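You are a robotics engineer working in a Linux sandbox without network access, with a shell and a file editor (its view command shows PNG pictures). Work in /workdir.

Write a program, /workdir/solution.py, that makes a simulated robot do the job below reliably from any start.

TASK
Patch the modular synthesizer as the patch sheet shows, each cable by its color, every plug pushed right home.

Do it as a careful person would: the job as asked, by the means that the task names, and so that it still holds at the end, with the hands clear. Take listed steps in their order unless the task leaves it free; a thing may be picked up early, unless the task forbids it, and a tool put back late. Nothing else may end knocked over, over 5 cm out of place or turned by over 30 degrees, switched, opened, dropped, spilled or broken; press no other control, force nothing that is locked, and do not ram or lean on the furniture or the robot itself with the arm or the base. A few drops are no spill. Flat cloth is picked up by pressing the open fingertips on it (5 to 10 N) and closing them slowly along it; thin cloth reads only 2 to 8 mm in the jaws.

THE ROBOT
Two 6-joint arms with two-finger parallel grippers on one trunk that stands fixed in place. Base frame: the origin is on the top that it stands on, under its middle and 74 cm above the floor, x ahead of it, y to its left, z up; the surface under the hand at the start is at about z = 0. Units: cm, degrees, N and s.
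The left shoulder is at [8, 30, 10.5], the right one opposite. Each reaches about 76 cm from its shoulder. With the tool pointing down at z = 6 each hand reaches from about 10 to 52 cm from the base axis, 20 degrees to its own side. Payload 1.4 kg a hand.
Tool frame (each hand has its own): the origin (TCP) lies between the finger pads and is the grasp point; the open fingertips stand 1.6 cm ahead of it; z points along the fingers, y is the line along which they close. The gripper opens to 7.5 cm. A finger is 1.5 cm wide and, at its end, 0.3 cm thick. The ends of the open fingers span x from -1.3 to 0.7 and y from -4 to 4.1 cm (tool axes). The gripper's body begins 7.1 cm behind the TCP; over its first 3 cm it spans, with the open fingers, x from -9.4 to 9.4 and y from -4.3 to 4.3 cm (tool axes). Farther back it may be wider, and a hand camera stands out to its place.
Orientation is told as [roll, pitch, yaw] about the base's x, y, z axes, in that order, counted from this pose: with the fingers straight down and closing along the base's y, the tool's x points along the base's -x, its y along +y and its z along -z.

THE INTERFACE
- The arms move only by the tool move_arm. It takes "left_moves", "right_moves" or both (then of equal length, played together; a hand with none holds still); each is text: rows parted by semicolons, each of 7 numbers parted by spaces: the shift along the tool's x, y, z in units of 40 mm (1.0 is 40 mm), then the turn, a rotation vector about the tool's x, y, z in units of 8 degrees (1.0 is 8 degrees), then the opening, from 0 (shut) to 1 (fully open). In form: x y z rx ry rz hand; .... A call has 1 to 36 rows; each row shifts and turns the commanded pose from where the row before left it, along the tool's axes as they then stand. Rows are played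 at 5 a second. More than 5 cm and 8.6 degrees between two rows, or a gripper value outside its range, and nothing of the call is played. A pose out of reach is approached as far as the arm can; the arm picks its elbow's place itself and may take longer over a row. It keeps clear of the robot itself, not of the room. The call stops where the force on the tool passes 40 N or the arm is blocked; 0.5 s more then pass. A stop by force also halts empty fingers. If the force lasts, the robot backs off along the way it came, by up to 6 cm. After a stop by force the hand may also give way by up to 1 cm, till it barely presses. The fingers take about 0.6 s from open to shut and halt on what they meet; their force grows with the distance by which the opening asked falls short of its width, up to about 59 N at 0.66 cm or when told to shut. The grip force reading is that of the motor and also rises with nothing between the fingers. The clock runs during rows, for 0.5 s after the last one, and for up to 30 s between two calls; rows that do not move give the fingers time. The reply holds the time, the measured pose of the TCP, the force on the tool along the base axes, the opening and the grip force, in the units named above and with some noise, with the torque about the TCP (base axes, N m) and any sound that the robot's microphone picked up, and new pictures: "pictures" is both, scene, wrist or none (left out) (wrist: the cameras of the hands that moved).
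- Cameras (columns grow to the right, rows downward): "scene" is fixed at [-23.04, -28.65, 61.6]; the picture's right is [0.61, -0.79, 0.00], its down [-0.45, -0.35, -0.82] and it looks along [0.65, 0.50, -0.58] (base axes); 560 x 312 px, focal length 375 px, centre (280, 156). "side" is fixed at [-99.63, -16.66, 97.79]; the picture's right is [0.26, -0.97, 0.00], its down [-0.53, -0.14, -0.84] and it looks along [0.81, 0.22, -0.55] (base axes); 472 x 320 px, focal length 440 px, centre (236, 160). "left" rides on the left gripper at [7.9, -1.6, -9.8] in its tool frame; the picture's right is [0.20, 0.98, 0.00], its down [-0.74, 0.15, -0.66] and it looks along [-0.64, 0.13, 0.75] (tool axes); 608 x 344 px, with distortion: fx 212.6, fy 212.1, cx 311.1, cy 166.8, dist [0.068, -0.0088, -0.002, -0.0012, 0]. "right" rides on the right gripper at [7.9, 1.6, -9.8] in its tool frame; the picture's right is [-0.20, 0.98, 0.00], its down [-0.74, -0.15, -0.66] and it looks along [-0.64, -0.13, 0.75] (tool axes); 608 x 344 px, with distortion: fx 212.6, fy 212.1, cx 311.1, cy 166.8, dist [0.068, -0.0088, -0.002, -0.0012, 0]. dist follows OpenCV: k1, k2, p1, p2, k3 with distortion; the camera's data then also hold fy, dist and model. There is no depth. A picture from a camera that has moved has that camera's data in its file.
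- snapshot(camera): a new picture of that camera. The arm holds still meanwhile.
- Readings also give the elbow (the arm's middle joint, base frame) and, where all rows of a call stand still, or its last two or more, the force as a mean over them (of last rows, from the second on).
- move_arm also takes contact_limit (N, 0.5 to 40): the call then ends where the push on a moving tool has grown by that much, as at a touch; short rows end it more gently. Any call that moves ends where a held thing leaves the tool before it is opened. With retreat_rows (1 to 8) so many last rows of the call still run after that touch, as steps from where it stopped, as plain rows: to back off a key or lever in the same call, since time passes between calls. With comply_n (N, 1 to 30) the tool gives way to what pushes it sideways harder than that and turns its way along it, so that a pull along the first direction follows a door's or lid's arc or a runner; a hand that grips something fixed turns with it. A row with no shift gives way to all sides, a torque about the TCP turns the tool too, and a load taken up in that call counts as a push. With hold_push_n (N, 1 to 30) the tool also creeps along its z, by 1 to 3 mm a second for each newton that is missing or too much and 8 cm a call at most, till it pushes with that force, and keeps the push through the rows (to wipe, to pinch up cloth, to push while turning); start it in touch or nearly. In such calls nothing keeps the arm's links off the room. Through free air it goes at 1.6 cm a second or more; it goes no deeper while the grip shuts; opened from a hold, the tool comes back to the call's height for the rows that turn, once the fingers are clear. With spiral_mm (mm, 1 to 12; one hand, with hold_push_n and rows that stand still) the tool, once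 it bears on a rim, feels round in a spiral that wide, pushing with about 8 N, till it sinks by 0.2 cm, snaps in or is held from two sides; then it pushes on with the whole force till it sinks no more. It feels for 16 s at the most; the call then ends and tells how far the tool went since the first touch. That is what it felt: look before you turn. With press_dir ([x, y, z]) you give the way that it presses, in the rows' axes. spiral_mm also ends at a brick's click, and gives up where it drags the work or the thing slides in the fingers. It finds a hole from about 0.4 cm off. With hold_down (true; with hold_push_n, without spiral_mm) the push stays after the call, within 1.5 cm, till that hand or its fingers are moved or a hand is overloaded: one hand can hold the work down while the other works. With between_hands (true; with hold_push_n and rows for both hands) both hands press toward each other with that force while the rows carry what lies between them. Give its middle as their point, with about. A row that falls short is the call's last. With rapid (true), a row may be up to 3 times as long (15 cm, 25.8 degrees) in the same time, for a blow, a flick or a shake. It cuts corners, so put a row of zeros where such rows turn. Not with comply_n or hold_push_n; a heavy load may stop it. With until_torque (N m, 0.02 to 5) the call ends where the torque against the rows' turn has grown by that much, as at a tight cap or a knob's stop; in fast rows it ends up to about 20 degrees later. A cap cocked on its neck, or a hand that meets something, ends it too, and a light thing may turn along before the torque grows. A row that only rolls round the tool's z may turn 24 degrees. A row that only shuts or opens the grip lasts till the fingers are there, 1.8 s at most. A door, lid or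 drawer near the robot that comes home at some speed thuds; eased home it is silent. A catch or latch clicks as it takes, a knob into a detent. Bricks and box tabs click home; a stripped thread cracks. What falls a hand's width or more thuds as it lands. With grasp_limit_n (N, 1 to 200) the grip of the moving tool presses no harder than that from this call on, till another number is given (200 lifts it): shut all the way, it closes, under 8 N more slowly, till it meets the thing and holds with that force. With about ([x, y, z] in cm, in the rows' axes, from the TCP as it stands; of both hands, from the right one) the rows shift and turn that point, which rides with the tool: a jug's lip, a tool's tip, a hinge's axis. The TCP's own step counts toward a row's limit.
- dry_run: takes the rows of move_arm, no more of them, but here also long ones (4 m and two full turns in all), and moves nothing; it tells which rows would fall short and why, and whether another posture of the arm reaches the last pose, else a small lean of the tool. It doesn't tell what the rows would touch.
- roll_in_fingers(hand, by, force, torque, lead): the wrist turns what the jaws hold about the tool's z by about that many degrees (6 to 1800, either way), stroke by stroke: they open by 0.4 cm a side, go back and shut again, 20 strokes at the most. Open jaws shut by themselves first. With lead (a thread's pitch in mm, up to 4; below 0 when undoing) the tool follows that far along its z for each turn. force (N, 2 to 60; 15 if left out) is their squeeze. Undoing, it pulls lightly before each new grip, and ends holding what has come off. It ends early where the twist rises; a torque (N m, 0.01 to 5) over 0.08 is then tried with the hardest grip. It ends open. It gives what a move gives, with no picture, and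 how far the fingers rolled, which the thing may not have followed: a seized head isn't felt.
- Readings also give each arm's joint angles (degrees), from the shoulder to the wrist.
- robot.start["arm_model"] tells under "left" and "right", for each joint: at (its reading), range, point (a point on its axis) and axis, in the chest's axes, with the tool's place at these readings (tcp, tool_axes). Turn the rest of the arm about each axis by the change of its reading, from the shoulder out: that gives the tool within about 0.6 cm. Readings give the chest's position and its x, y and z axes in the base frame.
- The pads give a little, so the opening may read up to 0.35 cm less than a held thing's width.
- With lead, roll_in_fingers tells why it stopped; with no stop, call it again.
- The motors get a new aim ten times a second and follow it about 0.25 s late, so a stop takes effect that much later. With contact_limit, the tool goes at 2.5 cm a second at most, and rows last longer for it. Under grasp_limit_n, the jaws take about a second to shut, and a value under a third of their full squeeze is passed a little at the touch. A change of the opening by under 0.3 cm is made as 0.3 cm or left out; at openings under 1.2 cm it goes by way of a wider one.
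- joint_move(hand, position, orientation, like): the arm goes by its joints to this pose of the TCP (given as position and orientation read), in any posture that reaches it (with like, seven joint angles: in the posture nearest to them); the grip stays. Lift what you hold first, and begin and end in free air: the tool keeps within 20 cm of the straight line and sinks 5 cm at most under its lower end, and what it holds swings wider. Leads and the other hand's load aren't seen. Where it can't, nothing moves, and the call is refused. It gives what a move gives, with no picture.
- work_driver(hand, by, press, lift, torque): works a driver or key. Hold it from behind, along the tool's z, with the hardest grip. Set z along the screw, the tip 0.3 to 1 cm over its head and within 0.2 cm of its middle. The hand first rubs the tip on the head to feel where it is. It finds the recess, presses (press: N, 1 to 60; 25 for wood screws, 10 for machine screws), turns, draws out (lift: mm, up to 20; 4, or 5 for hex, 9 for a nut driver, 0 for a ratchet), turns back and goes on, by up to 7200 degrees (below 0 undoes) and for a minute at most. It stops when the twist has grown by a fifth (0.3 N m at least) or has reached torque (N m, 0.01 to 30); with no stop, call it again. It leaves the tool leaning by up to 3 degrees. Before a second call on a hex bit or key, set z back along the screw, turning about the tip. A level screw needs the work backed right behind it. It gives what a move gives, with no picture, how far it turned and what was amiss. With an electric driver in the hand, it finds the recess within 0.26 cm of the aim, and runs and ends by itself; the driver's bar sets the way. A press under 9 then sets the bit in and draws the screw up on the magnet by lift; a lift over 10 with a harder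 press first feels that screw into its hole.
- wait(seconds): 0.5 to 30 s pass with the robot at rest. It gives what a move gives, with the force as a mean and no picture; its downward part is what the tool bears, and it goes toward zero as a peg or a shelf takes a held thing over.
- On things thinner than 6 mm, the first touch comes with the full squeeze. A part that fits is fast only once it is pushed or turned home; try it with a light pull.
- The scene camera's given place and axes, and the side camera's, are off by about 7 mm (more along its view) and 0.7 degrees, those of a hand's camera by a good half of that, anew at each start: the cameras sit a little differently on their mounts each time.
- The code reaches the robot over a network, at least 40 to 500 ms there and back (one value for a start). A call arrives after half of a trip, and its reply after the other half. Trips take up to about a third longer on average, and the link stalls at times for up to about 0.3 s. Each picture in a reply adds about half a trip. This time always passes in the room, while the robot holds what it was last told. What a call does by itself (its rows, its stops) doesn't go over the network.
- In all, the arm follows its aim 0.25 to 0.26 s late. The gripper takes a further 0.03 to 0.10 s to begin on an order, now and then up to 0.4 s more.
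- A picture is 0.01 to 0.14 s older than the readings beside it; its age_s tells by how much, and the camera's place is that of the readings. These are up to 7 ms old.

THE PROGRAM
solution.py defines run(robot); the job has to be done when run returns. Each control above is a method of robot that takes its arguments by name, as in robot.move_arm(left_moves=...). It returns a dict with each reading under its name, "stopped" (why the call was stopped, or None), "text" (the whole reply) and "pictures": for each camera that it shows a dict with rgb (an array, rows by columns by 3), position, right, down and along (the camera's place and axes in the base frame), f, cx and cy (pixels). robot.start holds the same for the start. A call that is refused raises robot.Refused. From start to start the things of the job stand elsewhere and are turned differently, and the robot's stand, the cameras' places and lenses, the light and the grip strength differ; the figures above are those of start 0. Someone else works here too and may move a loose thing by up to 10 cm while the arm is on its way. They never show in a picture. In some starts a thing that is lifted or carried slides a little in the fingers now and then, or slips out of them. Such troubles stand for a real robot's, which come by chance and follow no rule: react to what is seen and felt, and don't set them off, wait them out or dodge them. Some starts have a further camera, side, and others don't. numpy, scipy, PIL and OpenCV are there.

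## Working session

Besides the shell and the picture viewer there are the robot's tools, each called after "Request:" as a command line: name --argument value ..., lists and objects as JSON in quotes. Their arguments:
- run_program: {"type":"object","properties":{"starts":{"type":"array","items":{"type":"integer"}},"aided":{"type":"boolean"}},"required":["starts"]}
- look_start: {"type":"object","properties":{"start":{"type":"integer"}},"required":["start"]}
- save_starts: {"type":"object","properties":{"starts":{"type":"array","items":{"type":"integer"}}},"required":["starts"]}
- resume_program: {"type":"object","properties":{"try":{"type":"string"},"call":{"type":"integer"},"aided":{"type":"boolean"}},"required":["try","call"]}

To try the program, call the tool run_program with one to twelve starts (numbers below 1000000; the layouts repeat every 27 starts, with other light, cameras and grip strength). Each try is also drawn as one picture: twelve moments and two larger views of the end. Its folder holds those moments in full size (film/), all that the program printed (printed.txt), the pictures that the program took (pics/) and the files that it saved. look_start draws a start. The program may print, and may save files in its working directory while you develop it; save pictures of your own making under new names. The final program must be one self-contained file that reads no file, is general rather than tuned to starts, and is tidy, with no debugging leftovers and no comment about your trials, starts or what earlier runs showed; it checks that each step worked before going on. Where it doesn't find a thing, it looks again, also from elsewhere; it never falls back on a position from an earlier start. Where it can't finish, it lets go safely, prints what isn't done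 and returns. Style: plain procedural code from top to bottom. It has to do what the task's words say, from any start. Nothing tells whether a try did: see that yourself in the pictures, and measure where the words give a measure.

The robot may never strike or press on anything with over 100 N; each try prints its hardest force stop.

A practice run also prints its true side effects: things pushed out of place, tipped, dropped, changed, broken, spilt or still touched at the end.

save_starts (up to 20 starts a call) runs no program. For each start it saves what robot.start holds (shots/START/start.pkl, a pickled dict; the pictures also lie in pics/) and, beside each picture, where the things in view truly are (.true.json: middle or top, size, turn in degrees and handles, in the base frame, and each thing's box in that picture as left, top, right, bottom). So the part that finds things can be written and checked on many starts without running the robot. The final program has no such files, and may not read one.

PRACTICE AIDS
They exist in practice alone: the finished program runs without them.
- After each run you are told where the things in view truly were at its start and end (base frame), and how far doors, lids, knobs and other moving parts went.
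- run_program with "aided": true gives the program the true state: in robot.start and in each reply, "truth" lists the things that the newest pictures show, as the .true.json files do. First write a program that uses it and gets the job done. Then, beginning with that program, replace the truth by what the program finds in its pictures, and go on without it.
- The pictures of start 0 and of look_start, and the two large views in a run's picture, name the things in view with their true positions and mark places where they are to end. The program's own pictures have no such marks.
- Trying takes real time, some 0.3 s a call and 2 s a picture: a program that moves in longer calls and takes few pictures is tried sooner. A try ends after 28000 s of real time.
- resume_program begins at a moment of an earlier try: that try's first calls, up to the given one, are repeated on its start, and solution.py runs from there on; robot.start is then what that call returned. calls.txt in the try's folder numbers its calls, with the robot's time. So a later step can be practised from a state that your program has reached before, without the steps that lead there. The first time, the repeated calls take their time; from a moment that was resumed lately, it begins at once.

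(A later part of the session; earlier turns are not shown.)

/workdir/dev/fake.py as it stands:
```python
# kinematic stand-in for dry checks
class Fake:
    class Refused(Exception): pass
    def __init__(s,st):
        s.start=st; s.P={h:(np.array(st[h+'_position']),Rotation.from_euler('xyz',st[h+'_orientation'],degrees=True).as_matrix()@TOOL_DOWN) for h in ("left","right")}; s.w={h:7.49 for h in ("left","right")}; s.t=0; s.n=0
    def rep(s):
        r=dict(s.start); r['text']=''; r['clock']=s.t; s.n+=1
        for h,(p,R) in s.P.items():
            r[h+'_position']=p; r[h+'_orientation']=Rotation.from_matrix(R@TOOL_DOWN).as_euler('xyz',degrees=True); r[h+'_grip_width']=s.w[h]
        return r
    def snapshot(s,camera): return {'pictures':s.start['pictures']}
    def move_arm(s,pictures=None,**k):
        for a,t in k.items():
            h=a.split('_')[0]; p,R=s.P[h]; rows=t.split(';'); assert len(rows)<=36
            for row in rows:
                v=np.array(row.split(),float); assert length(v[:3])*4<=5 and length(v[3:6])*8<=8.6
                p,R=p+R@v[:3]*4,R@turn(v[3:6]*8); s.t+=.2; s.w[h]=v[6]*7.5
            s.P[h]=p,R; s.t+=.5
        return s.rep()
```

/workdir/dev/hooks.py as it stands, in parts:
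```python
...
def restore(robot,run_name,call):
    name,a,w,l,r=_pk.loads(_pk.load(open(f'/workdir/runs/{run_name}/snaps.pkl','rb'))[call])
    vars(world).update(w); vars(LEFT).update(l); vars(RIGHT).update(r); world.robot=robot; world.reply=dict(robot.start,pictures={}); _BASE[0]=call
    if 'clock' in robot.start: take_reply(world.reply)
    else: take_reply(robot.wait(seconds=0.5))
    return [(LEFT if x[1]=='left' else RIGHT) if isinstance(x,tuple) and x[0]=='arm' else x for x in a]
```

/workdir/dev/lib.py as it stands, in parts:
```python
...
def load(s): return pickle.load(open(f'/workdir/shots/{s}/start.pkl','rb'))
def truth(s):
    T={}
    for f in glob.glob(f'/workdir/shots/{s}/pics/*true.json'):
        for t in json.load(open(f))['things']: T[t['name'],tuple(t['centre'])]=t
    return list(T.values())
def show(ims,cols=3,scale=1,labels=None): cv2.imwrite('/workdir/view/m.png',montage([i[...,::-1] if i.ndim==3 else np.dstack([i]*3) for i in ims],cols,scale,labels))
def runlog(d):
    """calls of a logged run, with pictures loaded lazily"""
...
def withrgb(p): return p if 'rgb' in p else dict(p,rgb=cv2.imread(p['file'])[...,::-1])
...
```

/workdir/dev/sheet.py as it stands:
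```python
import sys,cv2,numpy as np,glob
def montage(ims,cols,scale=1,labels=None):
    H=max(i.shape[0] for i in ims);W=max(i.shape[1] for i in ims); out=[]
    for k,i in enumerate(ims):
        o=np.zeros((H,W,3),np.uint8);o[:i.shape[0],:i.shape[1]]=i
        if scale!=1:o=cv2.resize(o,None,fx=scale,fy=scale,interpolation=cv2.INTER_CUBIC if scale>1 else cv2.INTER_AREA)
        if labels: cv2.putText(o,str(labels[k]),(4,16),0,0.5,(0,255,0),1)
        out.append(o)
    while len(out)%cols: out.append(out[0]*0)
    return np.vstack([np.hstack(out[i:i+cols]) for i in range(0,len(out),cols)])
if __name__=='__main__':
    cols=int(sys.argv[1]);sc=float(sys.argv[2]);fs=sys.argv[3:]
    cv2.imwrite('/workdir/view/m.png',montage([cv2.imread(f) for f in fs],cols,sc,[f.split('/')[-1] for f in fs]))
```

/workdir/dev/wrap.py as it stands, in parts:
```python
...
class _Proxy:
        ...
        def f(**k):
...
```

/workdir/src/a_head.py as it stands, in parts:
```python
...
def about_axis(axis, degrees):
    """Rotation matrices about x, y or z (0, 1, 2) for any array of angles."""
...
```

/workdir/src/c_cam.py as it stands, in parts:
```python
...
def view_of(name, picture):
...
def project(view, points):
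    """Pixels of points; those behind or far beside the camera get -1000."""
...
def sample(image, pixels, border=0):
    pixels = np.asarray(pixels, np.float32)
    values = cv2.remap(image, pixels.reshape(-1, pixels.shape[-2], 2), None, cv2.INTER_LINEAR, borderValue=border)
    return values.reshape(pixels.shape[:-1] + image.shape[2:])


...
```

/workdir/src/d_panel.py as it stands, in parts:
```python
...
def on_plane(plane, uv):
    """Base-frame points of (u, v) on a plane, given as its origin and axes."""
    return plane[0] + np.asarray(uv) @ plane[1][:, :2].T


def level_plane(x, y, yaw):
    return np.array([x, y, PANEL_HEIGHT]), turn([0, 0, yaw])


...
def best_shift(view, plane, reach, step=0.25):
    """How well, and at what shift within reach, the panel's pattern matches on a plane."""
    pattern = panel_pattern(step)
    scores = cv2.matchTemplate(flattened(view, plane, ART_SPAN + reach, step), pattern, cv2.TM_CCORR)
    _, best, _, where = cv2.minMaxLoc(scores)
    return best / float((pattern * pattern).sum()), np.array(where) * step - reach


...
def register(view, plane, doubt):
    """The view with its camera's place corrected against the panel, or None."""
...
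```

```bash
cd /workdir && cat > dev/n.sh <<'E'
#!/bin/bash
# usage: n.sh RUN [extra grep -v pattern]
grep -vE "   see|find_plugs|useful_grasp|park|calibrate|${2:-zzzz}" /workdir/runs/$1*/notes.txt | grep -E '^\[|Error' | sed -E 's/ +/ /g; s/\[ /[/g; s/ \]/]/g' | cut -c1-${3:-200}
E
chmod +x dev/n.sh; dev/n.sh 029 "fit_held"
```

```text
[8 t32] >> locate [yellow]
[11 t41] locate [yellow] -> [[[21.76 19.46 0.86 -0.83 -0.56 -0.05] [19.71 22.6 0.82 -0.81 -0.57 -0.15]] [view+ view+]] [([20.1, 22.3, 0.6], -58.0, 90), ([22.1, 19.1, 0.6], -58.0, 90)]
[16 t55] grip [left 0] -> None 1.05
[17 t57] take [<left 52 c0.8 [19.71 22.6 0.82 -0.81 -0.57 -0.15]> yellow [view+ view+]] -> None [-0.18 -0. 1.38 0.76 0. 0.65] 1.05
[17 t57] >> insert [left yellow [out 0]]
[22 t76] peck [left [45.43 18.7 5.]] -> [45.51 18.72 5.] rel [0.07 0.05 -0.]
[27 t90] peck [left [45.28 18.74 5.]] -> [45.3 18.72 4.65] rel [-0.14 -0.03 -0.35]
[27 t90] insert [left yellow [out 0]] -> -16.37
[31 t98] grip [left 2.60] -> None 2.65
[31 t98] push_in [left [out 0]] -> False
[34 t107] grip [left 0] -> None 1.05
[34 t107] regrip [left [out 0] -16.37] -> True
[37 t111] heard snap
[39 t116] grip [left 2.60] -> None 2.65
[39 t116] push_in [left [out 0]] -> True
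[40 t117] grip [left 2.60] -> None 2.65
[41 t120] plug_in [yellow [out 0]] -> True
[41 t120] >> locate [yellow]
[48 t145] locate [yellow] -> [[[45.01 26.49 1.86 -0.61 0.53 -0.59]] [view+ view+]] [([45.9, 18.2, 6.2], -105.0, 1), ([45.5, 26.0, 1.7], -82.0, 51)]
[52 t155] grip [left 0] -> None 1.07
[53 t157] take [<left 62 c0.1 [45.01 26.49 1.86 -0.61 0.53 -0.59]> yellow [view+ view+]] -> None [0.37 -0. 1.23 0.88 -0. 0.47] 1.07
[53 t157] >> insert [left yellow [in 2]]
[58 t176] peck [left [49.29 11.05 5.]] -> [49.73 11.3 5.08] rel [0.29 0.41 0.08]
[61 t187] peck [left [49.29 11.05 5.]] -> [49.79 11.37 5.08] rel [0.33 0.5 0.08]
[66 t201] peck [left [49.29 11.05 5.]] -> [49.22 11.05 4.99] rel [-0.06 -0.03 -0.01]
[70 t214] peck [left [49.39 11. 5.]] -> [49.86 11.42 5.09] rel [0.38 0.57 0.09]
[75 t228] peck [left [49.39 11. 5.]] -> [49.53 10.98 5.08] rel [0.26 0.04 0.08]
[79 t241] peck [left [49.07 11.15 5.]] -> [49.3 11.11 4.69] rel [-0.01 0.05 -0.31]
[79 t241] insert [left yellow [in 2]] -> -24.37
[82 t247] grip [left 2.60] -> None 2.58
[82 t247] push_in [left [in 2]] -> False
[86 t260] grip [left 0] -> None 1.05
[86 t260] regrip [left [in 2] -24.37] -> True
[89 t264] heard snap
[91 t269] grip [left 2.60] -> None 2.55
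[91 t269] push_in [left [in 2]] -> True
[92 t270] grip [left 2.60] -> None 2.55
[93 t273] plug_in [yellow [in 2]] -> True
[93 t273] >> locate [red]
[96 t283] locate [red] -> [[[25.26 40.56 0.73 -0.99 -0.13 -0.01] [24.65 44.31 0.77 -0.99 -0.11 -0.04]] [view- view-]] [([25.3, 43.8, 0.6], -82.0, 90), ([25.8, 40.0, 0.6], -82.0, 90)]
[101 t294] grip [left 0] -> None 1.05
[102 t297] take [<left 62 c1.9 [24.65 44.31 0.77 -0.99 -0.11 -0.04]> red [view- view-]] -> None [0.08 0. 1.4 0.87 0. 0.49] 1.05
[102 t297] >> insert [left red [out 2]]
[107 t316] peck [left [45.39 11.08 5.]] -> [45.52 11.06 4.62] rel [0.13 0.05 -0.38]
[107 t316] insert [left red [out 2]] -> -24.37
[110 t322] grip [left 2.60] -> None 2.65
[110 t322] push_in [left [out 2]] -> False
[114 t335] grip [left 0] -> None 1.05
[114 t335] regrip [left [out 2] -24.37] -> True
[115 t335] heard snap
[117 t340] grip [left 2.60] -> None 2.62
[117 t340] push_in [left [out 2]] -> True
[118 t341] grip [left 2.60] -> None 2.62
[119 t344] plug_in [red [out 2]] -> True
[119 t344] >> locate [red]
[126 t373] locate [red] -> [[[53.71 23.8 2.43 -0.15 0.74 -0.66]] [view- view-]] [([45.8, 10.6, 6.2], -112.0, 1), ([54.2, 23.3, 2.4], -67.0, 44)]
[130 t382] grip [left 0] -> None 0.0
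[130 t382] take [<left -50 c4.1 [53.71 23.8 2.43 -0.15 0.74 -0.66]> red [view- view-]] RAISED the fingers did not close on the plug's body
[130 t382] plug_in [red [in 4]] RAISED the fingers did not close on the plug's body
[130 t382] Traceback (most recent call last):
 raise RuntimeError("the fingers did not close on the plug's body")
RuntimeError: the fingers did not close on the plug's body
```

```bash
cd /workdir/dev && cat > pics.py <<'E'
"""pics.py RUN FIRST LAST [cols scale gain]: montage of the pictures of calls FIRST..LAST"""
from lib import *
import sys
L=runlog(sys.argv[1]); a,b=int(sys.argv[2]),int(sys.argv[3]); cols=int(sys.argv[4]) if len(sys.argv)>4 else 3; sc=float(sys.argv[5]) if len(sys.argv)>5 else 0.8; gain=float(sys.argv[6]) if len(sys.argv)>6 else 1.3
import re,glob
first=open(glob.glob(f'/workdir/runs/{sys.argv[1]}*')[0]+'/notes.txt').readline(); 
m=re.search(r'RESUMED (\d+)',first); n=int(m.group(1)) if m else 0
ims=[];labs=[]
for e in L[1:]:
    if e[0]=='call':
        n+=1
        if a<=n<=b:
            for k,p in e[3].get('pictures',{}).items():
                im=withrgb(p)['rgb']; ims.append(cv2.resize(np.uint8(255*(im/255.)**(1/gain)),(608,344))); labs.append(f'{n} {k}')
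show(ims,cols,sc,labs)
E
python3 pics.py 029 120 130 3 0.8; sed -i "s/_BASE\[0\]=call$/_BASE[0]=call; note('RESUMED',call)/" hooks.py; grep -E "^\[12[0-9]|^\[130" ../runs/029*/notes.txt | cut -c1-220 | head -30
```

```text
[120 t348]    see left 16 [ 0.03 -0.01 -0.03] 0.11
[120 t348] find_plugs [[view+] red] -> [[[58.57 21.72  4.3   0.91  0.22 -0.35] 0.61] [[56.99 25.33  0.88 -0.92  0.3  -0.26] 0.42]]
[121 t354]    see left - [0. 0. 0.] 0.00
[121 t354] find_plugs [[view+ view-] red] -> [[[63.48 18.03  9.63  0.43 -0.89 -0.15] 0.59] [[54.48 23.81  0.68 -0.44  0.9  -0.02] 0.36]]
[122 t358]    see left 10 [-0.14 -0.15 -0.21] 0.57
[122 t358] find_plugs [[view- view+] red] -> [[[53.77 23.51  2.82 -0.09  0.7  -0.71] 0.36]]
[123 t365]    see left - [0. 0. 0.] 0.00
[124 t365] find_plugs [[view-] red] -> [[[54.63 24.83  0.61 -0.48  0.88 -0.01] 0.44]]
[125 t368]    see left - [0. 0. 0.] 0.00
[125 t368] find_plugs [[view-] red] -> [[[51.2  24.18  5.31  0.23  0.47 -0.85] 0.77] [[52.73 23.84  3.54  0.02  0.6  -0.8 ] 0.76] [[62.06 18.   10.03  0.69 -0.7  -0.19] 0.68]]
[126 t373]    see left - [0. 0. 0.] 0.00
[126 t373] find_plugs [[view- view-] red] -> [[[53.71 23.8   2.43 -0.15  0.74 -0.66] 0.66]]
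[126 t373] locate [red] -> [[[53.71 23.8   2.43 -0.15  0.74 -0.66]] [view- view-]] [([45.8, 10.6, 6.2], -112.0, 1), ([54.2, 23.3, 2.4], -67.0, 44)]
[126 t373] useful_grasp [[[53.71 23.8   2.43 -0.15  0.74 -0.66]] dict] -> None
[127 t375]    see left - [0. 0. 0.] 0.00
[128 t378]    see left - [0. 0. 0.] 0.00
[130 t382] grip [left 0] -> None 0.0
[130 t382] take [<left -50 c4.1 [53.71 23.8   2.43 -0.15  0.74 -0.66]> red [view- view-]] RAISED the fingers did not close on the plug's body
[130 t382] plug_in [red [in 4]] RAISED the fingers did not close on the plug's body
[130 t382] Traceback (most recent call last):
```

View /workdir/view/m.png

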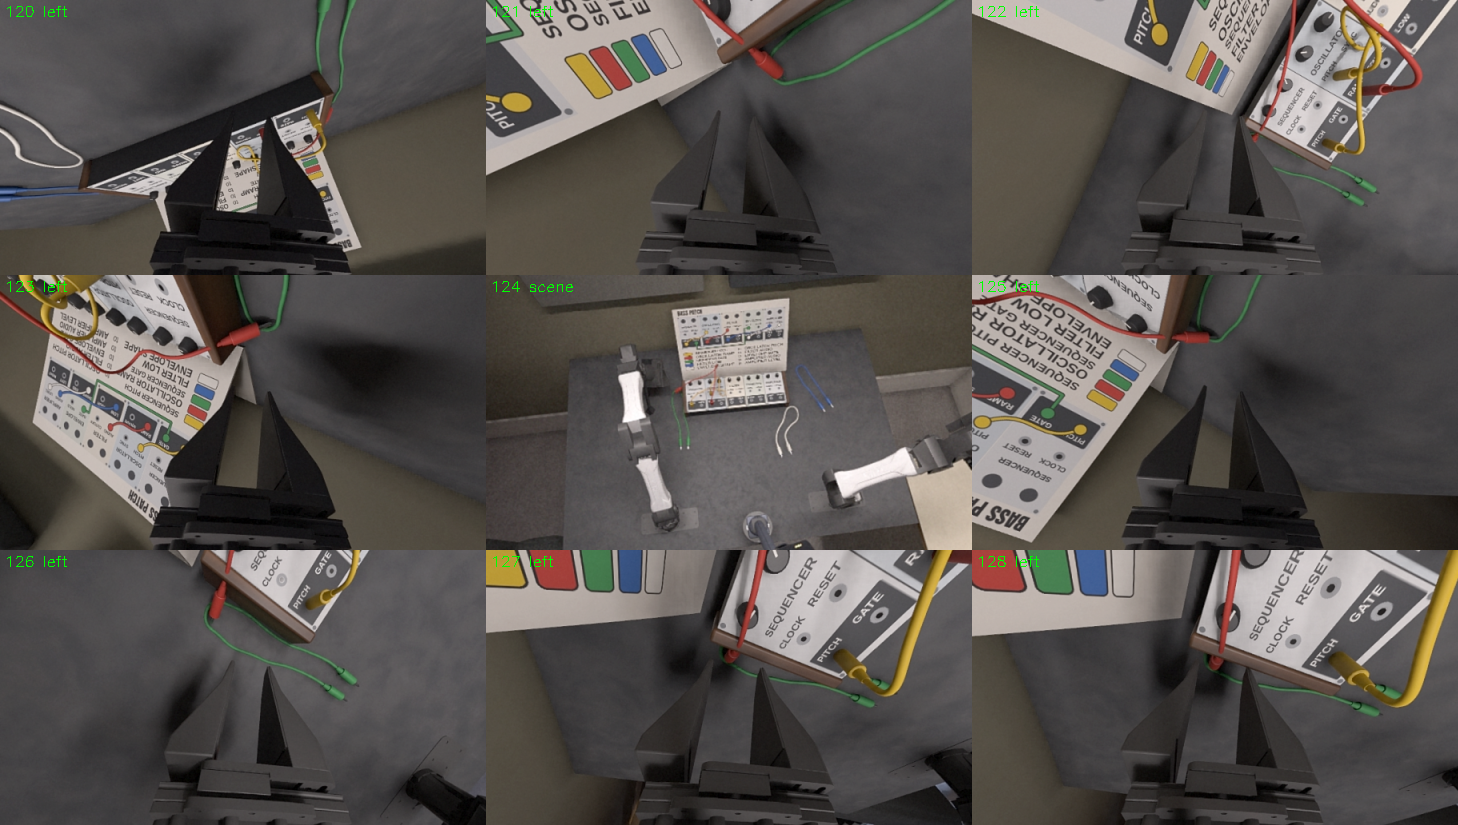

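```bash
cd /workdir/dev && cat > tr.py <<'E'
"""tr.py RUN COLOUR FIRST LAST: truth of a colour's plugs and the hand per call"""
from lib import *
import sys,re,glob
L=runlog(sys.argv[1]); col=sys.argv[2]; a,b=int(sys.argv[3]),int(sys.argv[4]); arm=sys.argv[5] if len(sys.argv)>5 else 'left'
first=open(glob.glob(f'/workdir/runs/{sys.argv[1]}*')[0]+'/notes.txt').readline(); 
m=re.search(r'RESUMED (\d+)',first); n=int(m.group(1)) if m else 0
for e in L[1:]:
    if e[0]=='call':
        n+=1; r=e[3]
        if a<=n<=b and 'clock' in r:
            print(n,r['clock'],r[arm+'_position'],[round(x) for x in r[arm+'_orientation']],'w',r[arm+'_grip_width'],'F',[round(x) for x in r[arm+'_contact_force']],*[(t['centre'],round(t['yaw']),t['tilt']) for t in r.get('truth',[]) if col in t['name']])
E
python3 tr.py 029 red 101 105; python3 tr.py 029 red 126 130
```

```text
101 294.5 [25.39, 45.02, 0.87] [3, 25, 9] w 1.05 F [-1, 0, 7] ([25.2, 43.9, 0.6], -82, 90) ([25.8, 40.0, 0.6], -82, 90)
102 296.9 [26.02, 45.07, 4.59] [2, 26, 9] w 1.05 F [1, 0, -1] ([25.8, 44.0, 4.1], -82, 91) ([25.8, 40.0, 0.6], -82, 90)
103 303.6 [43.76, 10.37, 14.85] [-3, -66, -22] w 1.05 F [2, -1, 0] ([45.5, 10.5, 11.4], -114, 1) ([54.9, 23.3, 2.3], -69, 43)
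104 306.1 [44.05, 10.59, 11.94] [-4, -67, -21] w 1.05 F [1, -1, 0] ([45.9, 10.8, 8.5], -114, 1) ([54.9, 23.3, 2.3], -69, 43)
105 308.1 [43.9, 10.32, 11.8] [-5, -67, -21] w 1.05 F [0, 0, 0] ([45.8, 10.6, 8.4], -115, 1) ([54.9, 23.3, 2.3], -69, 43)
126 372.6 [48.56, 28.35, 11.58] [-1, 30, 111] w 2.65 F [3, 1, 1] ([45.8, 10.6, 6.2], -112, 1) ([54.2, 23.3, 2.4], -67, 44)
127 375.4 [54.62, 21.99, 9.18] [-6, 3, 102] w 3.85 F [-1, 0, 0] ([45.8, 10.6, 6.2], -112, 1) ([54.2, 23.3, 2.4], -67, 44)
128 378.1 [54.09, 22.09, 7.54] [-8, 4, 99] w 3.85 F [-3, 1, 2] ([45.8, 10.6, 6.2], -112, 1) ([54.2, 23.3, 2.4], -67, 44)
129 380.8 [54.08, 22.19, 7.27] [-6, 9, 100] w 3.85 F [3, 2, 12] ([45.8, 10.6, 6.2], -112, 1) ([54.2, 23.3, 2.4], -67, 44)
130 382.0 [53.11, 22.05, 7.14] [-5, 9, 100] w 0.0 F [0, 2, 12] ([45.8, 10.6, 6.2], -112, 1) ([54.2, 23.3, 2.4], -67, 44)
```

View /workdir/runs/029_start5/film.png

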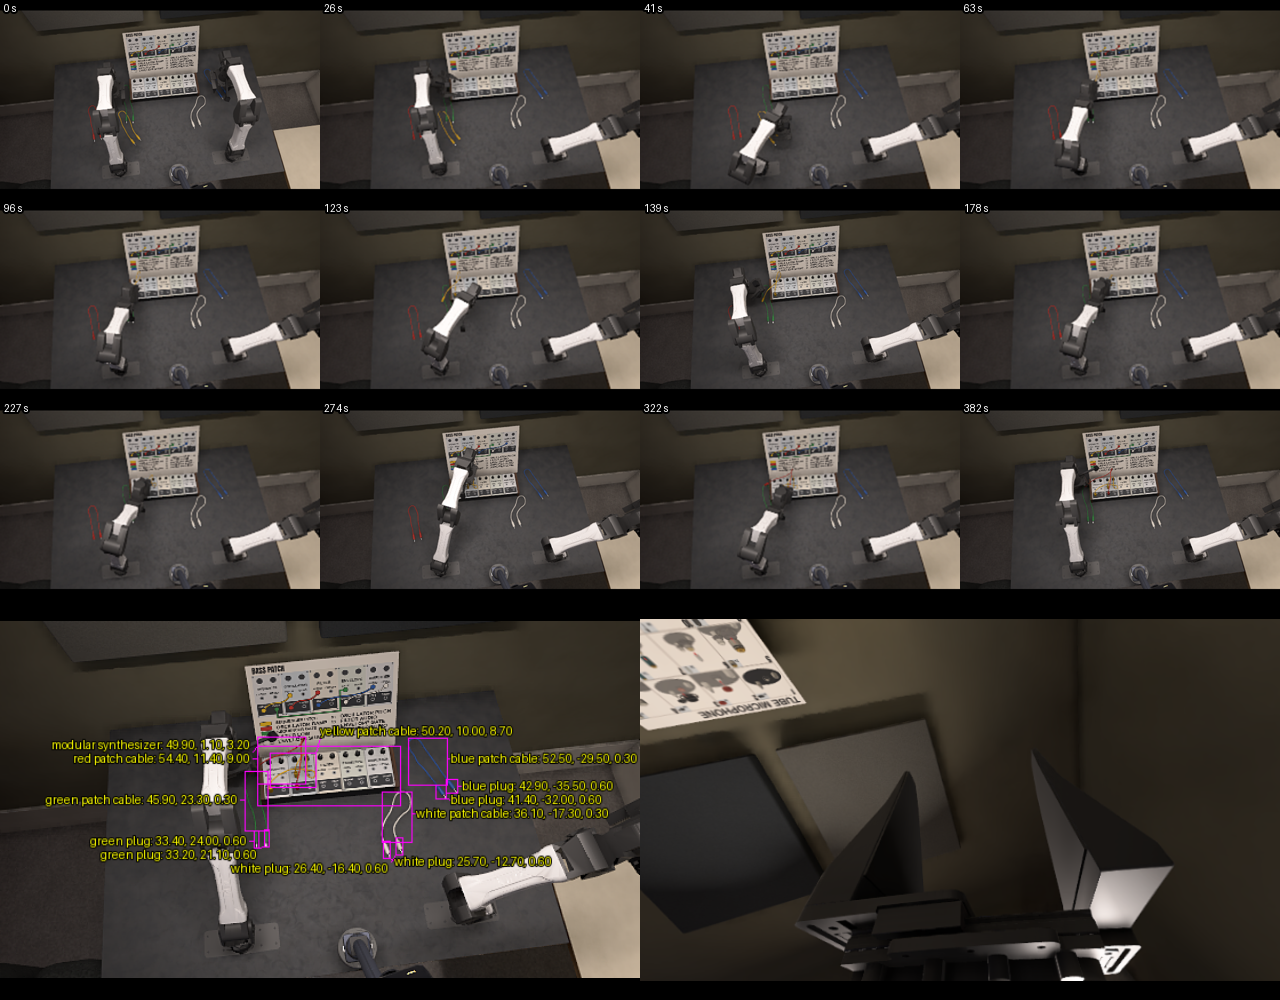

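```bash
cd /workdir/dev && python3 tr.py 029 yellow 53 79 | sed -E 's/\(\[45.9, 18.2, 6.2\], -10[0-9], [0-9]\)//' | cut -c1-150; python3 pics.py 029 55 79 4 0.62 1.6
```

```text
53 157.3 [46.46, 26.59, 7.5] [-8, -14, -48] w 1.07 F [0, 0, 0]  ([46.0, 26.6, 5.7], -81, 50)
54 162.3 [47.73, 10.25, 15.16] [-3, -67, -22] w 1.05 F [0, -1, -1]  ([49.4, 10.3, 11.6], -39, 1)
55 165.2 [48.06, 10.64, 11.93] [-4, -68, -20] w 1.05 F [1, 0, 0]  ([49.9, 10.8, 8.4], -38, 2)
56 167.2 [48.08, 10.35, 11.84] [-5, -68, -20] w 1.05 F [0, 0, 0]  ([49.8, 10.4, 8.3], -40, 2)
57 174.3 [48.27, 10.44, 10.69] [-6, -67, -19] w 1.07 F [-2, 2, 7]  ([50.3, 10.8, 7.6], -39, 2)
58 175.7 [48.45, 10.57, 11.07] [-6, -68, -20] w 1.07 F [2, 0, 1]  ([50.3, 10.8, 7.6], -39, 2)
59 178.1 [48.07, 10.31, 12.07] [-4, -68, -20] w 1.07 F [-1, -1, 1]  ([49.9, 10.4, 8.5], -39, 2)
60 185.5 [48.25, 10.46, 10.69] [-5, -67, -20] w 1.07 F [-2, 2, 9]  ([50.3, 10.9, 7.6], -38, 1)
61 186.9 [48.44, 10.58, 11.09] [-4, -68, -20] w 1.07 F [1, 0, 1]  ([50.3, 10.8, 7.6], -38, 1)
62 189.1 [47.99, 10.22, 11.97] [-3, -68, -22] w 1.07 F [0, -1, -1]  ([49.8, 10.4, 8.4], -39, 1)
63 191.0 [48.11, 10.46, 11.72] [-3, -68, -22] w 1.07 F [1, 0, 0]  ([49.9, 10.6, 8.2], -38, 1)
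64 192.6 [48.01, 10.25, 11.75] [-3, -68, -22] w 1.07 F [0, 0, 0]  ([49.8, 10.4, 8.2], -39, 1)
65 199.7 [47.88, 10.18, 10.59] [-4, -66, -22] w 1.07 F [-6, 2, 8]  ([49.8, 10.5, 7.5], -39, 1)
66 201.1 [48.01, 10.25, 11.0] [-3, -67, -22] w 1.07 F [2, 0, 2]  ([49.8, 10.5, 7.5], -39, 1)
67 203.4 [48.0, 10.28, 11.8] [-2, -68, -22] w 1.07 F [-1, 0, 0]  ([49.8, 10.4, 8.3], -38, 0)
68 205.4 [48.17, 10.25, 11.97] [-2, -68, -22] w 1.07 F [1, -2, 1]  ([50.0, 10.4, 8.4], -38, 1)
69 212.4 [48.37, 10.42, 10.68] [-3, -67, -21] w 1.07 F [-2, 1, 9]  ([50.4, 10.8, 7.6], -38, 1)
70 213.8 [48.51, 10.52, 11.07] [-3, -68, -22] w 1.07 F [0, 2, 1]  ([50.4, 10.8, 7.6], -38, 1)
71 216.4 [48.01, 10.21, 11.77] [-4, -68, -20] w 1.07 F [0, 0, 1]  ([49.8, 10.5, 8.2], -38, 1)
72 218.3 [48.21, 10.17, 11.85] [-5, -68, -20] w 1.07 F [0, 1, -1]  ([50.0, 10.4, 8.3], -38, 1)
73 219.9 [48.18, 10.16, 11.82] [-5, -68, -20] w 1.07 F [0, 0, 0]  ([50.0, 10.3, 8.3], -38, 1)
74 227.0 [48.19, 10.11, 10.67] [-6, -67, -20] w 1.07 F [-4, 2, 8]  ([50.1, 10.4, 7.6], -38, 2)
75 228.4 [48.34, 10.15, 11.05] [-5, -68, -20] w 1.07 F [0, -1, 0]  ([50.1, 10.4, 7.6], -38, 2)
76 230.6 [47.77, 10.39, 11.58] [-3, -68, -22] w 1.07 F [0, 0, -1]  ([49.6, 10.7, 8.1], -38, 1)
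77 232.5 [47.78, 10.29, 11.7] [-4, -68, -22] w 1.07 F [0, 0, 0]  ([49.6, 10.5, 8.2], -39, 1)
78 239.6 [47.8, 10.19, 10.28] [-5, -66, -21] w 1.07 F [-1, 1, 7]  ([49.7, 10.6, 7.1], -39, 2)
79 241.0 [47.94, 10.29, 10.65] [-4, -67, -22] w 1.07 F [0, 1, 1]  ([49.7, 10.6, 7.1], -39, 2)
```

View /workdir/view/m.png

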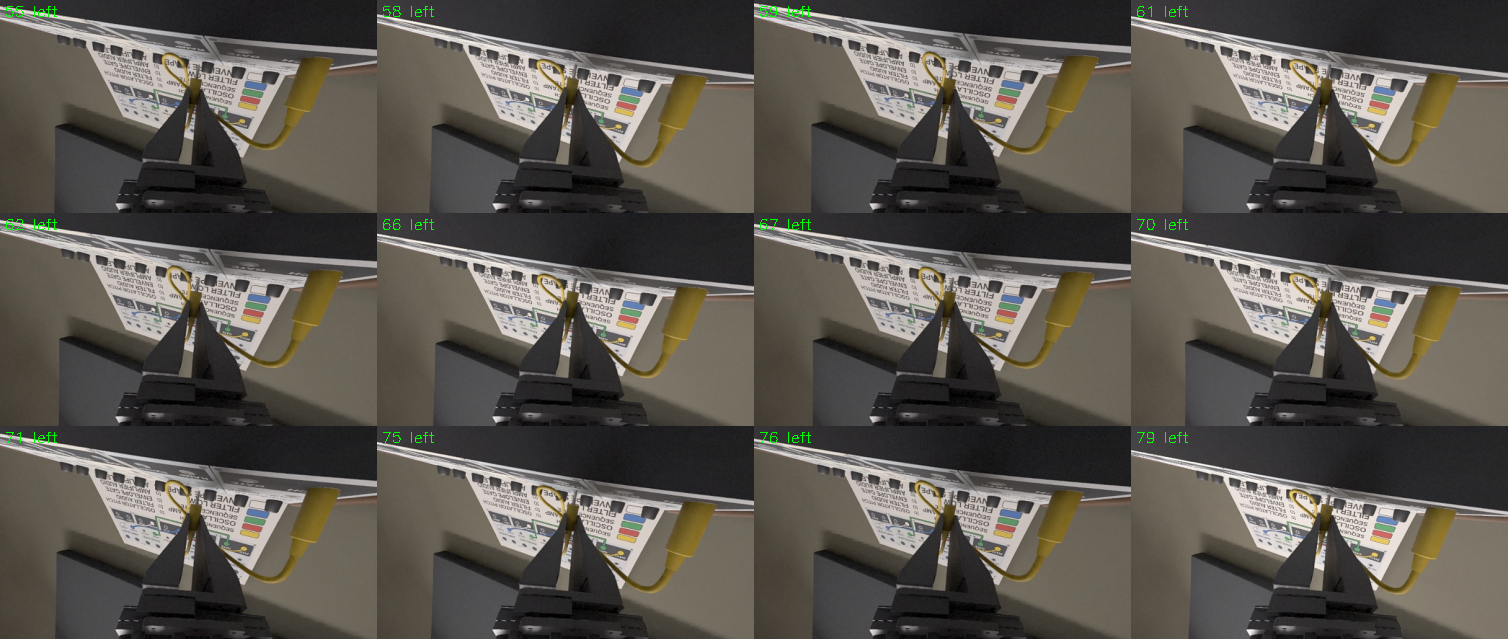

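```bash
cd /workdir/dev && cat > t20.py <<'E'
from lib import *
ims=[]
def sheet_plane(panel): return panel[0]+panel[1]@[0,8.6,-5], panel[1]@about_axis(0,59)
for s in (0,5,9,14,18,22):
    st=load(s); syn=[t for t in truth(s) if 'synth' in t['name']][0]; panel=level_plane(*syn['centre'][:2],syn['yaw'])
    v=view_of('scene',st['pictures']['scene']); f=register(v,panel,(1,1)) or v
    u,w=np.meshgrid(np.arange(-24,24,0.1),np.arange(33,3,-0.1))
    ims.append(sample(f['rgb'],project(f,on_plane(sheet_plane(panel),np.stack([u,w],-1)))))
show(ims,3,1.0)
E
python3 t20.py
```

```text
(no output)
```

View /workdir/view/m.png

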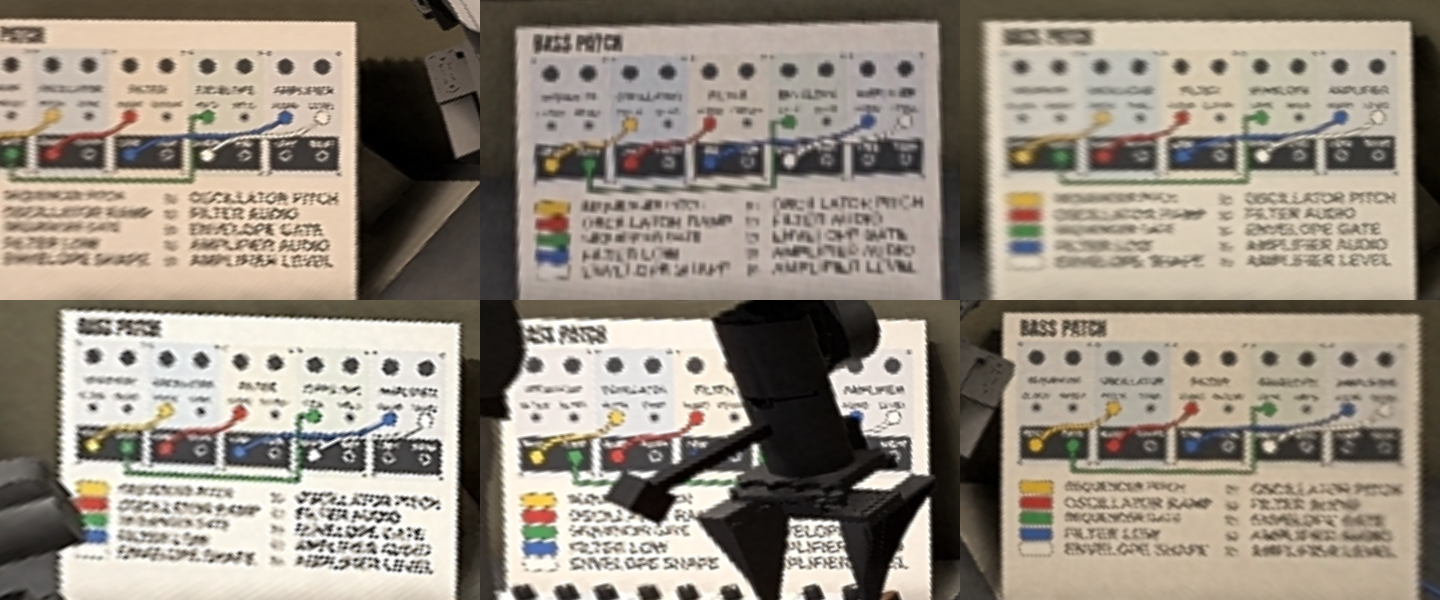

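```bash
cd /workdir/dev && cat > t20.py <<'E'
from lib import *
import os
def diagram_plane(panel,scale=1.0,du=0,dv=0,yaw=0):
    A=panel[1]@about_axis(2,yaw)@about_axis(0,59); return panel[0]+panel[1]@[du,8.6+dv,-5]+A[:,1]*21.3, A*scale
for s in range(0,27):
    st=load(s); syn=[t for t in truth(s) if 'synth' in t['name']][0]; panel=level_plane(*syn['centre'][:2],syn['yaw'])
    out=[]
    for name in ('scene','side'):
        if name not in st['pictures']: continue
        v=view_of(name,st['pictures'][name]); f=register(v,panel,(1,1)); ok=f is not None; f=f or v
        best=max(((*best_shift(f,diagram_plane(panel,1,0,dv,yaw),9.0),dv,yaw) for dv in (-3,0,3,6) for yaw in (-8,-4,0,4,8)),key=lambda m:m[0])
        P=diagram_plane(panel,1,0,best[2],best[3]); P=(on_plane(P,best[1]),P[1])
        g=register(f,P,(6,1.9))
        if g is None: out.append(f'{name} none {best[0]:.2f}'); continue
        uv,px=g['marks']
        def mis(x): return (project(f,on_plane(diagram_plane(panel,1,*x[:3]),uv+[0,x[3]]))-px).ravel()
        r=least_squares(mis,[0,0,0,0]); out.append(f'{name}{"+" if ok else "-"} {best[0]:.2f} n{len(uv)} {r.x} {np.abs(r.fun).mean():.2f}')
    print(s,syn['centre'][:2],syn['yaw'],*out,sep=' | ')
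E
python3 t20.py
```

```text
0 | [41.3, 10.8] | -135.0 | scene+ 0.41 n14 [-7.16 -1.58 -0.27  1.73] 0.18 | side+ 0.36 n10 [ 1.9  -4.69  0.14  3.39] 0.17
1 | [46.5, -9.4] | -39.0 | scene+ 0.47 n15 [ 2.36 -0.31 -3.56  1.96] 0.16 | side+ 0.39 n13 [ 7.    0.38 -4.    2.91] 0.18
2 | [38.2, -20.7] | -86.0 | scene+ 0.42 n9 [ 4.5   0.38 -3.28  0.35] 0.17 | side+ 0.47 n12 [ 0.3  -2.39 -3.63  2.98] 0.19
3 | [46.2, -18.6] | -41.0 | scene+ 0.39 n9 [ 5.15  1.43 -4.99  0.65] 0.14 | side+ 0.34 n11 [ 7.7   1.04 -5.85  1.96] 0.13Traceback (most recent call last):
  File "/workdir/dev/t20.py", line 6, in <module>
    st=load(s); syn=[t for t in truth(s) if 'synth' in t['name']][0]; panel=level_plane(*syn['centre'][:2],syn['yaw'])
                    ~~~~~~~~~~~~~~~~~~~~~~~~~~~~~~~~~~~~~~~~~~~~~^^^
IndexError: list index out of range
```

```bash
cd /workdir/dev && cat > t20.py <<'E'
from lib import *
def diagram_plane(panel,scale=1.0,du=0,dv=0,yaw=0,up=0,lean=59):
    A=panel[1]@about_axis(2,yaw)@about_axis(0,lean); return panel[0]+panel[1]@[du,8.6+dv,-5]+A[:,1]*(21.3+up), A*scale
for s in range(0,27):
    st=load(s); syn=[t for t in truth(s) if 'synth' in t['name']]
    if not syn: continue
    syn=syn[0]; panel=level_plane(*syn['centre'][:2],syn['yaw'])
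    out=[]
    for name in ('scene','side'):
        if name not in st['pictures']: continue
        v=view_of(name,st['pictures'][name]); f=register(v,panel,(1,1))
        if f is None: continue
        best=max(((*best_shift(f,diagram_plane(panel,1,0,dv,yaw),9.0),dv,yaw) for dv in (-3,0,3,6) for yaw in (-8,-4,0,4,8)),key=lambda m:m[0])
        P=diagram_plane(panel,1,0,best[2],best[3]); P=(on_plane(P,best[1]),P[1])
        g=register(f,P,(6,1.9))
        if g is not None: out.append((f,*g['marks']))
    if len(out)==2:
        def mis(x): return np.concatenate([(project(f,on_plane(diagram_plane(panel,*x),uv))-px).ravel() for f,uv,px in out])
        r=least_squares(mis,[1,0,0,0,0,59]); print(s,syn['centre'][:2],syn['yaw'],r.x,f'{np.abs(r.fun).mean():.2f}')
E
python3 t20.py
```

```text
0 [41.3, 10.8] -135.0 [ 0.84  4.87 -9.2   0.66  7.62 60.88] 2.05
1 [46.5, -9.4] -39.0 [ 1.04  5.12  2.97 -3.85 -0.42 60.39] 0.21
2 [38.2, -20.7] -86.0 [ 1.03  2.85  1.92 -3.9  -0.17 60.02] 0.23
3 [46.2, -18.6] -41.0 [ 0.97  5.77  0.37 -7.64  1.52 59.  ] 2.42
5 [49.9, 1.1] -91.0 [ 1.04  0.98  0.06  0.97 -0.01 60.53] 0.11
8 [46.6, -11.0] -99.0 [ 1.04 -2.82  2.9   8.62 -0.08 60.1 ] 0.25
9 [48.1, -14.5] -45.0 [ 1.03 -0.66  0.98  0.77 -0.1  59.7 ] 0.22
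10 [45.4, -29.0] -91.0 [ 1.04 -6.09  2.24 -1.59 -0.   60.2 ] 0.32
12 [45.9, -11.8] -48.0 [ 1.04  4.62  3.79 -1.17 -0.32 61.05] 0.26
13 [46.8, -18.9] -47.0 [ 1.03  5.69  2.68  7.98  0.04 59.46] 0.22
14 [48.9, -16.7] -43.0 [ 1.04  0.53  1.11 -3.04 -0.16 59.86] 0.50
15 [47.1, -14.6] -48.0 [ 0.99  7.65 -3.12  3.82  2.07 59.51] 1.02
17 [46.2, -9.7] -52.0 [ 1.04 -1.31  3.02  4.42 -0.16 61.29] 0.66
20 [48.2, -28.3] -87.0 [ 1.03  6.36  1.04 -1.31 -0.03 59.88] 0.18
21 [48.9, 5.0] -88.0 [ 1.09 -0.82  8.98 -3.72 -7.82 61.45] 4.77
22 [40.4, -9.1] -45.0 [ 1.03  2.3   2.21 -0.62 -0.14 59.97] 0.26
25 [45.7, -29.8] -88.0 [ 1.03  3.45  1.32 -4.54  0.04 59.81] 0.18
26 [46.2, -12.0] -44.0 [ 1.03  0.43  2.09 -0.19 -0.19 59.97] 0.17
```

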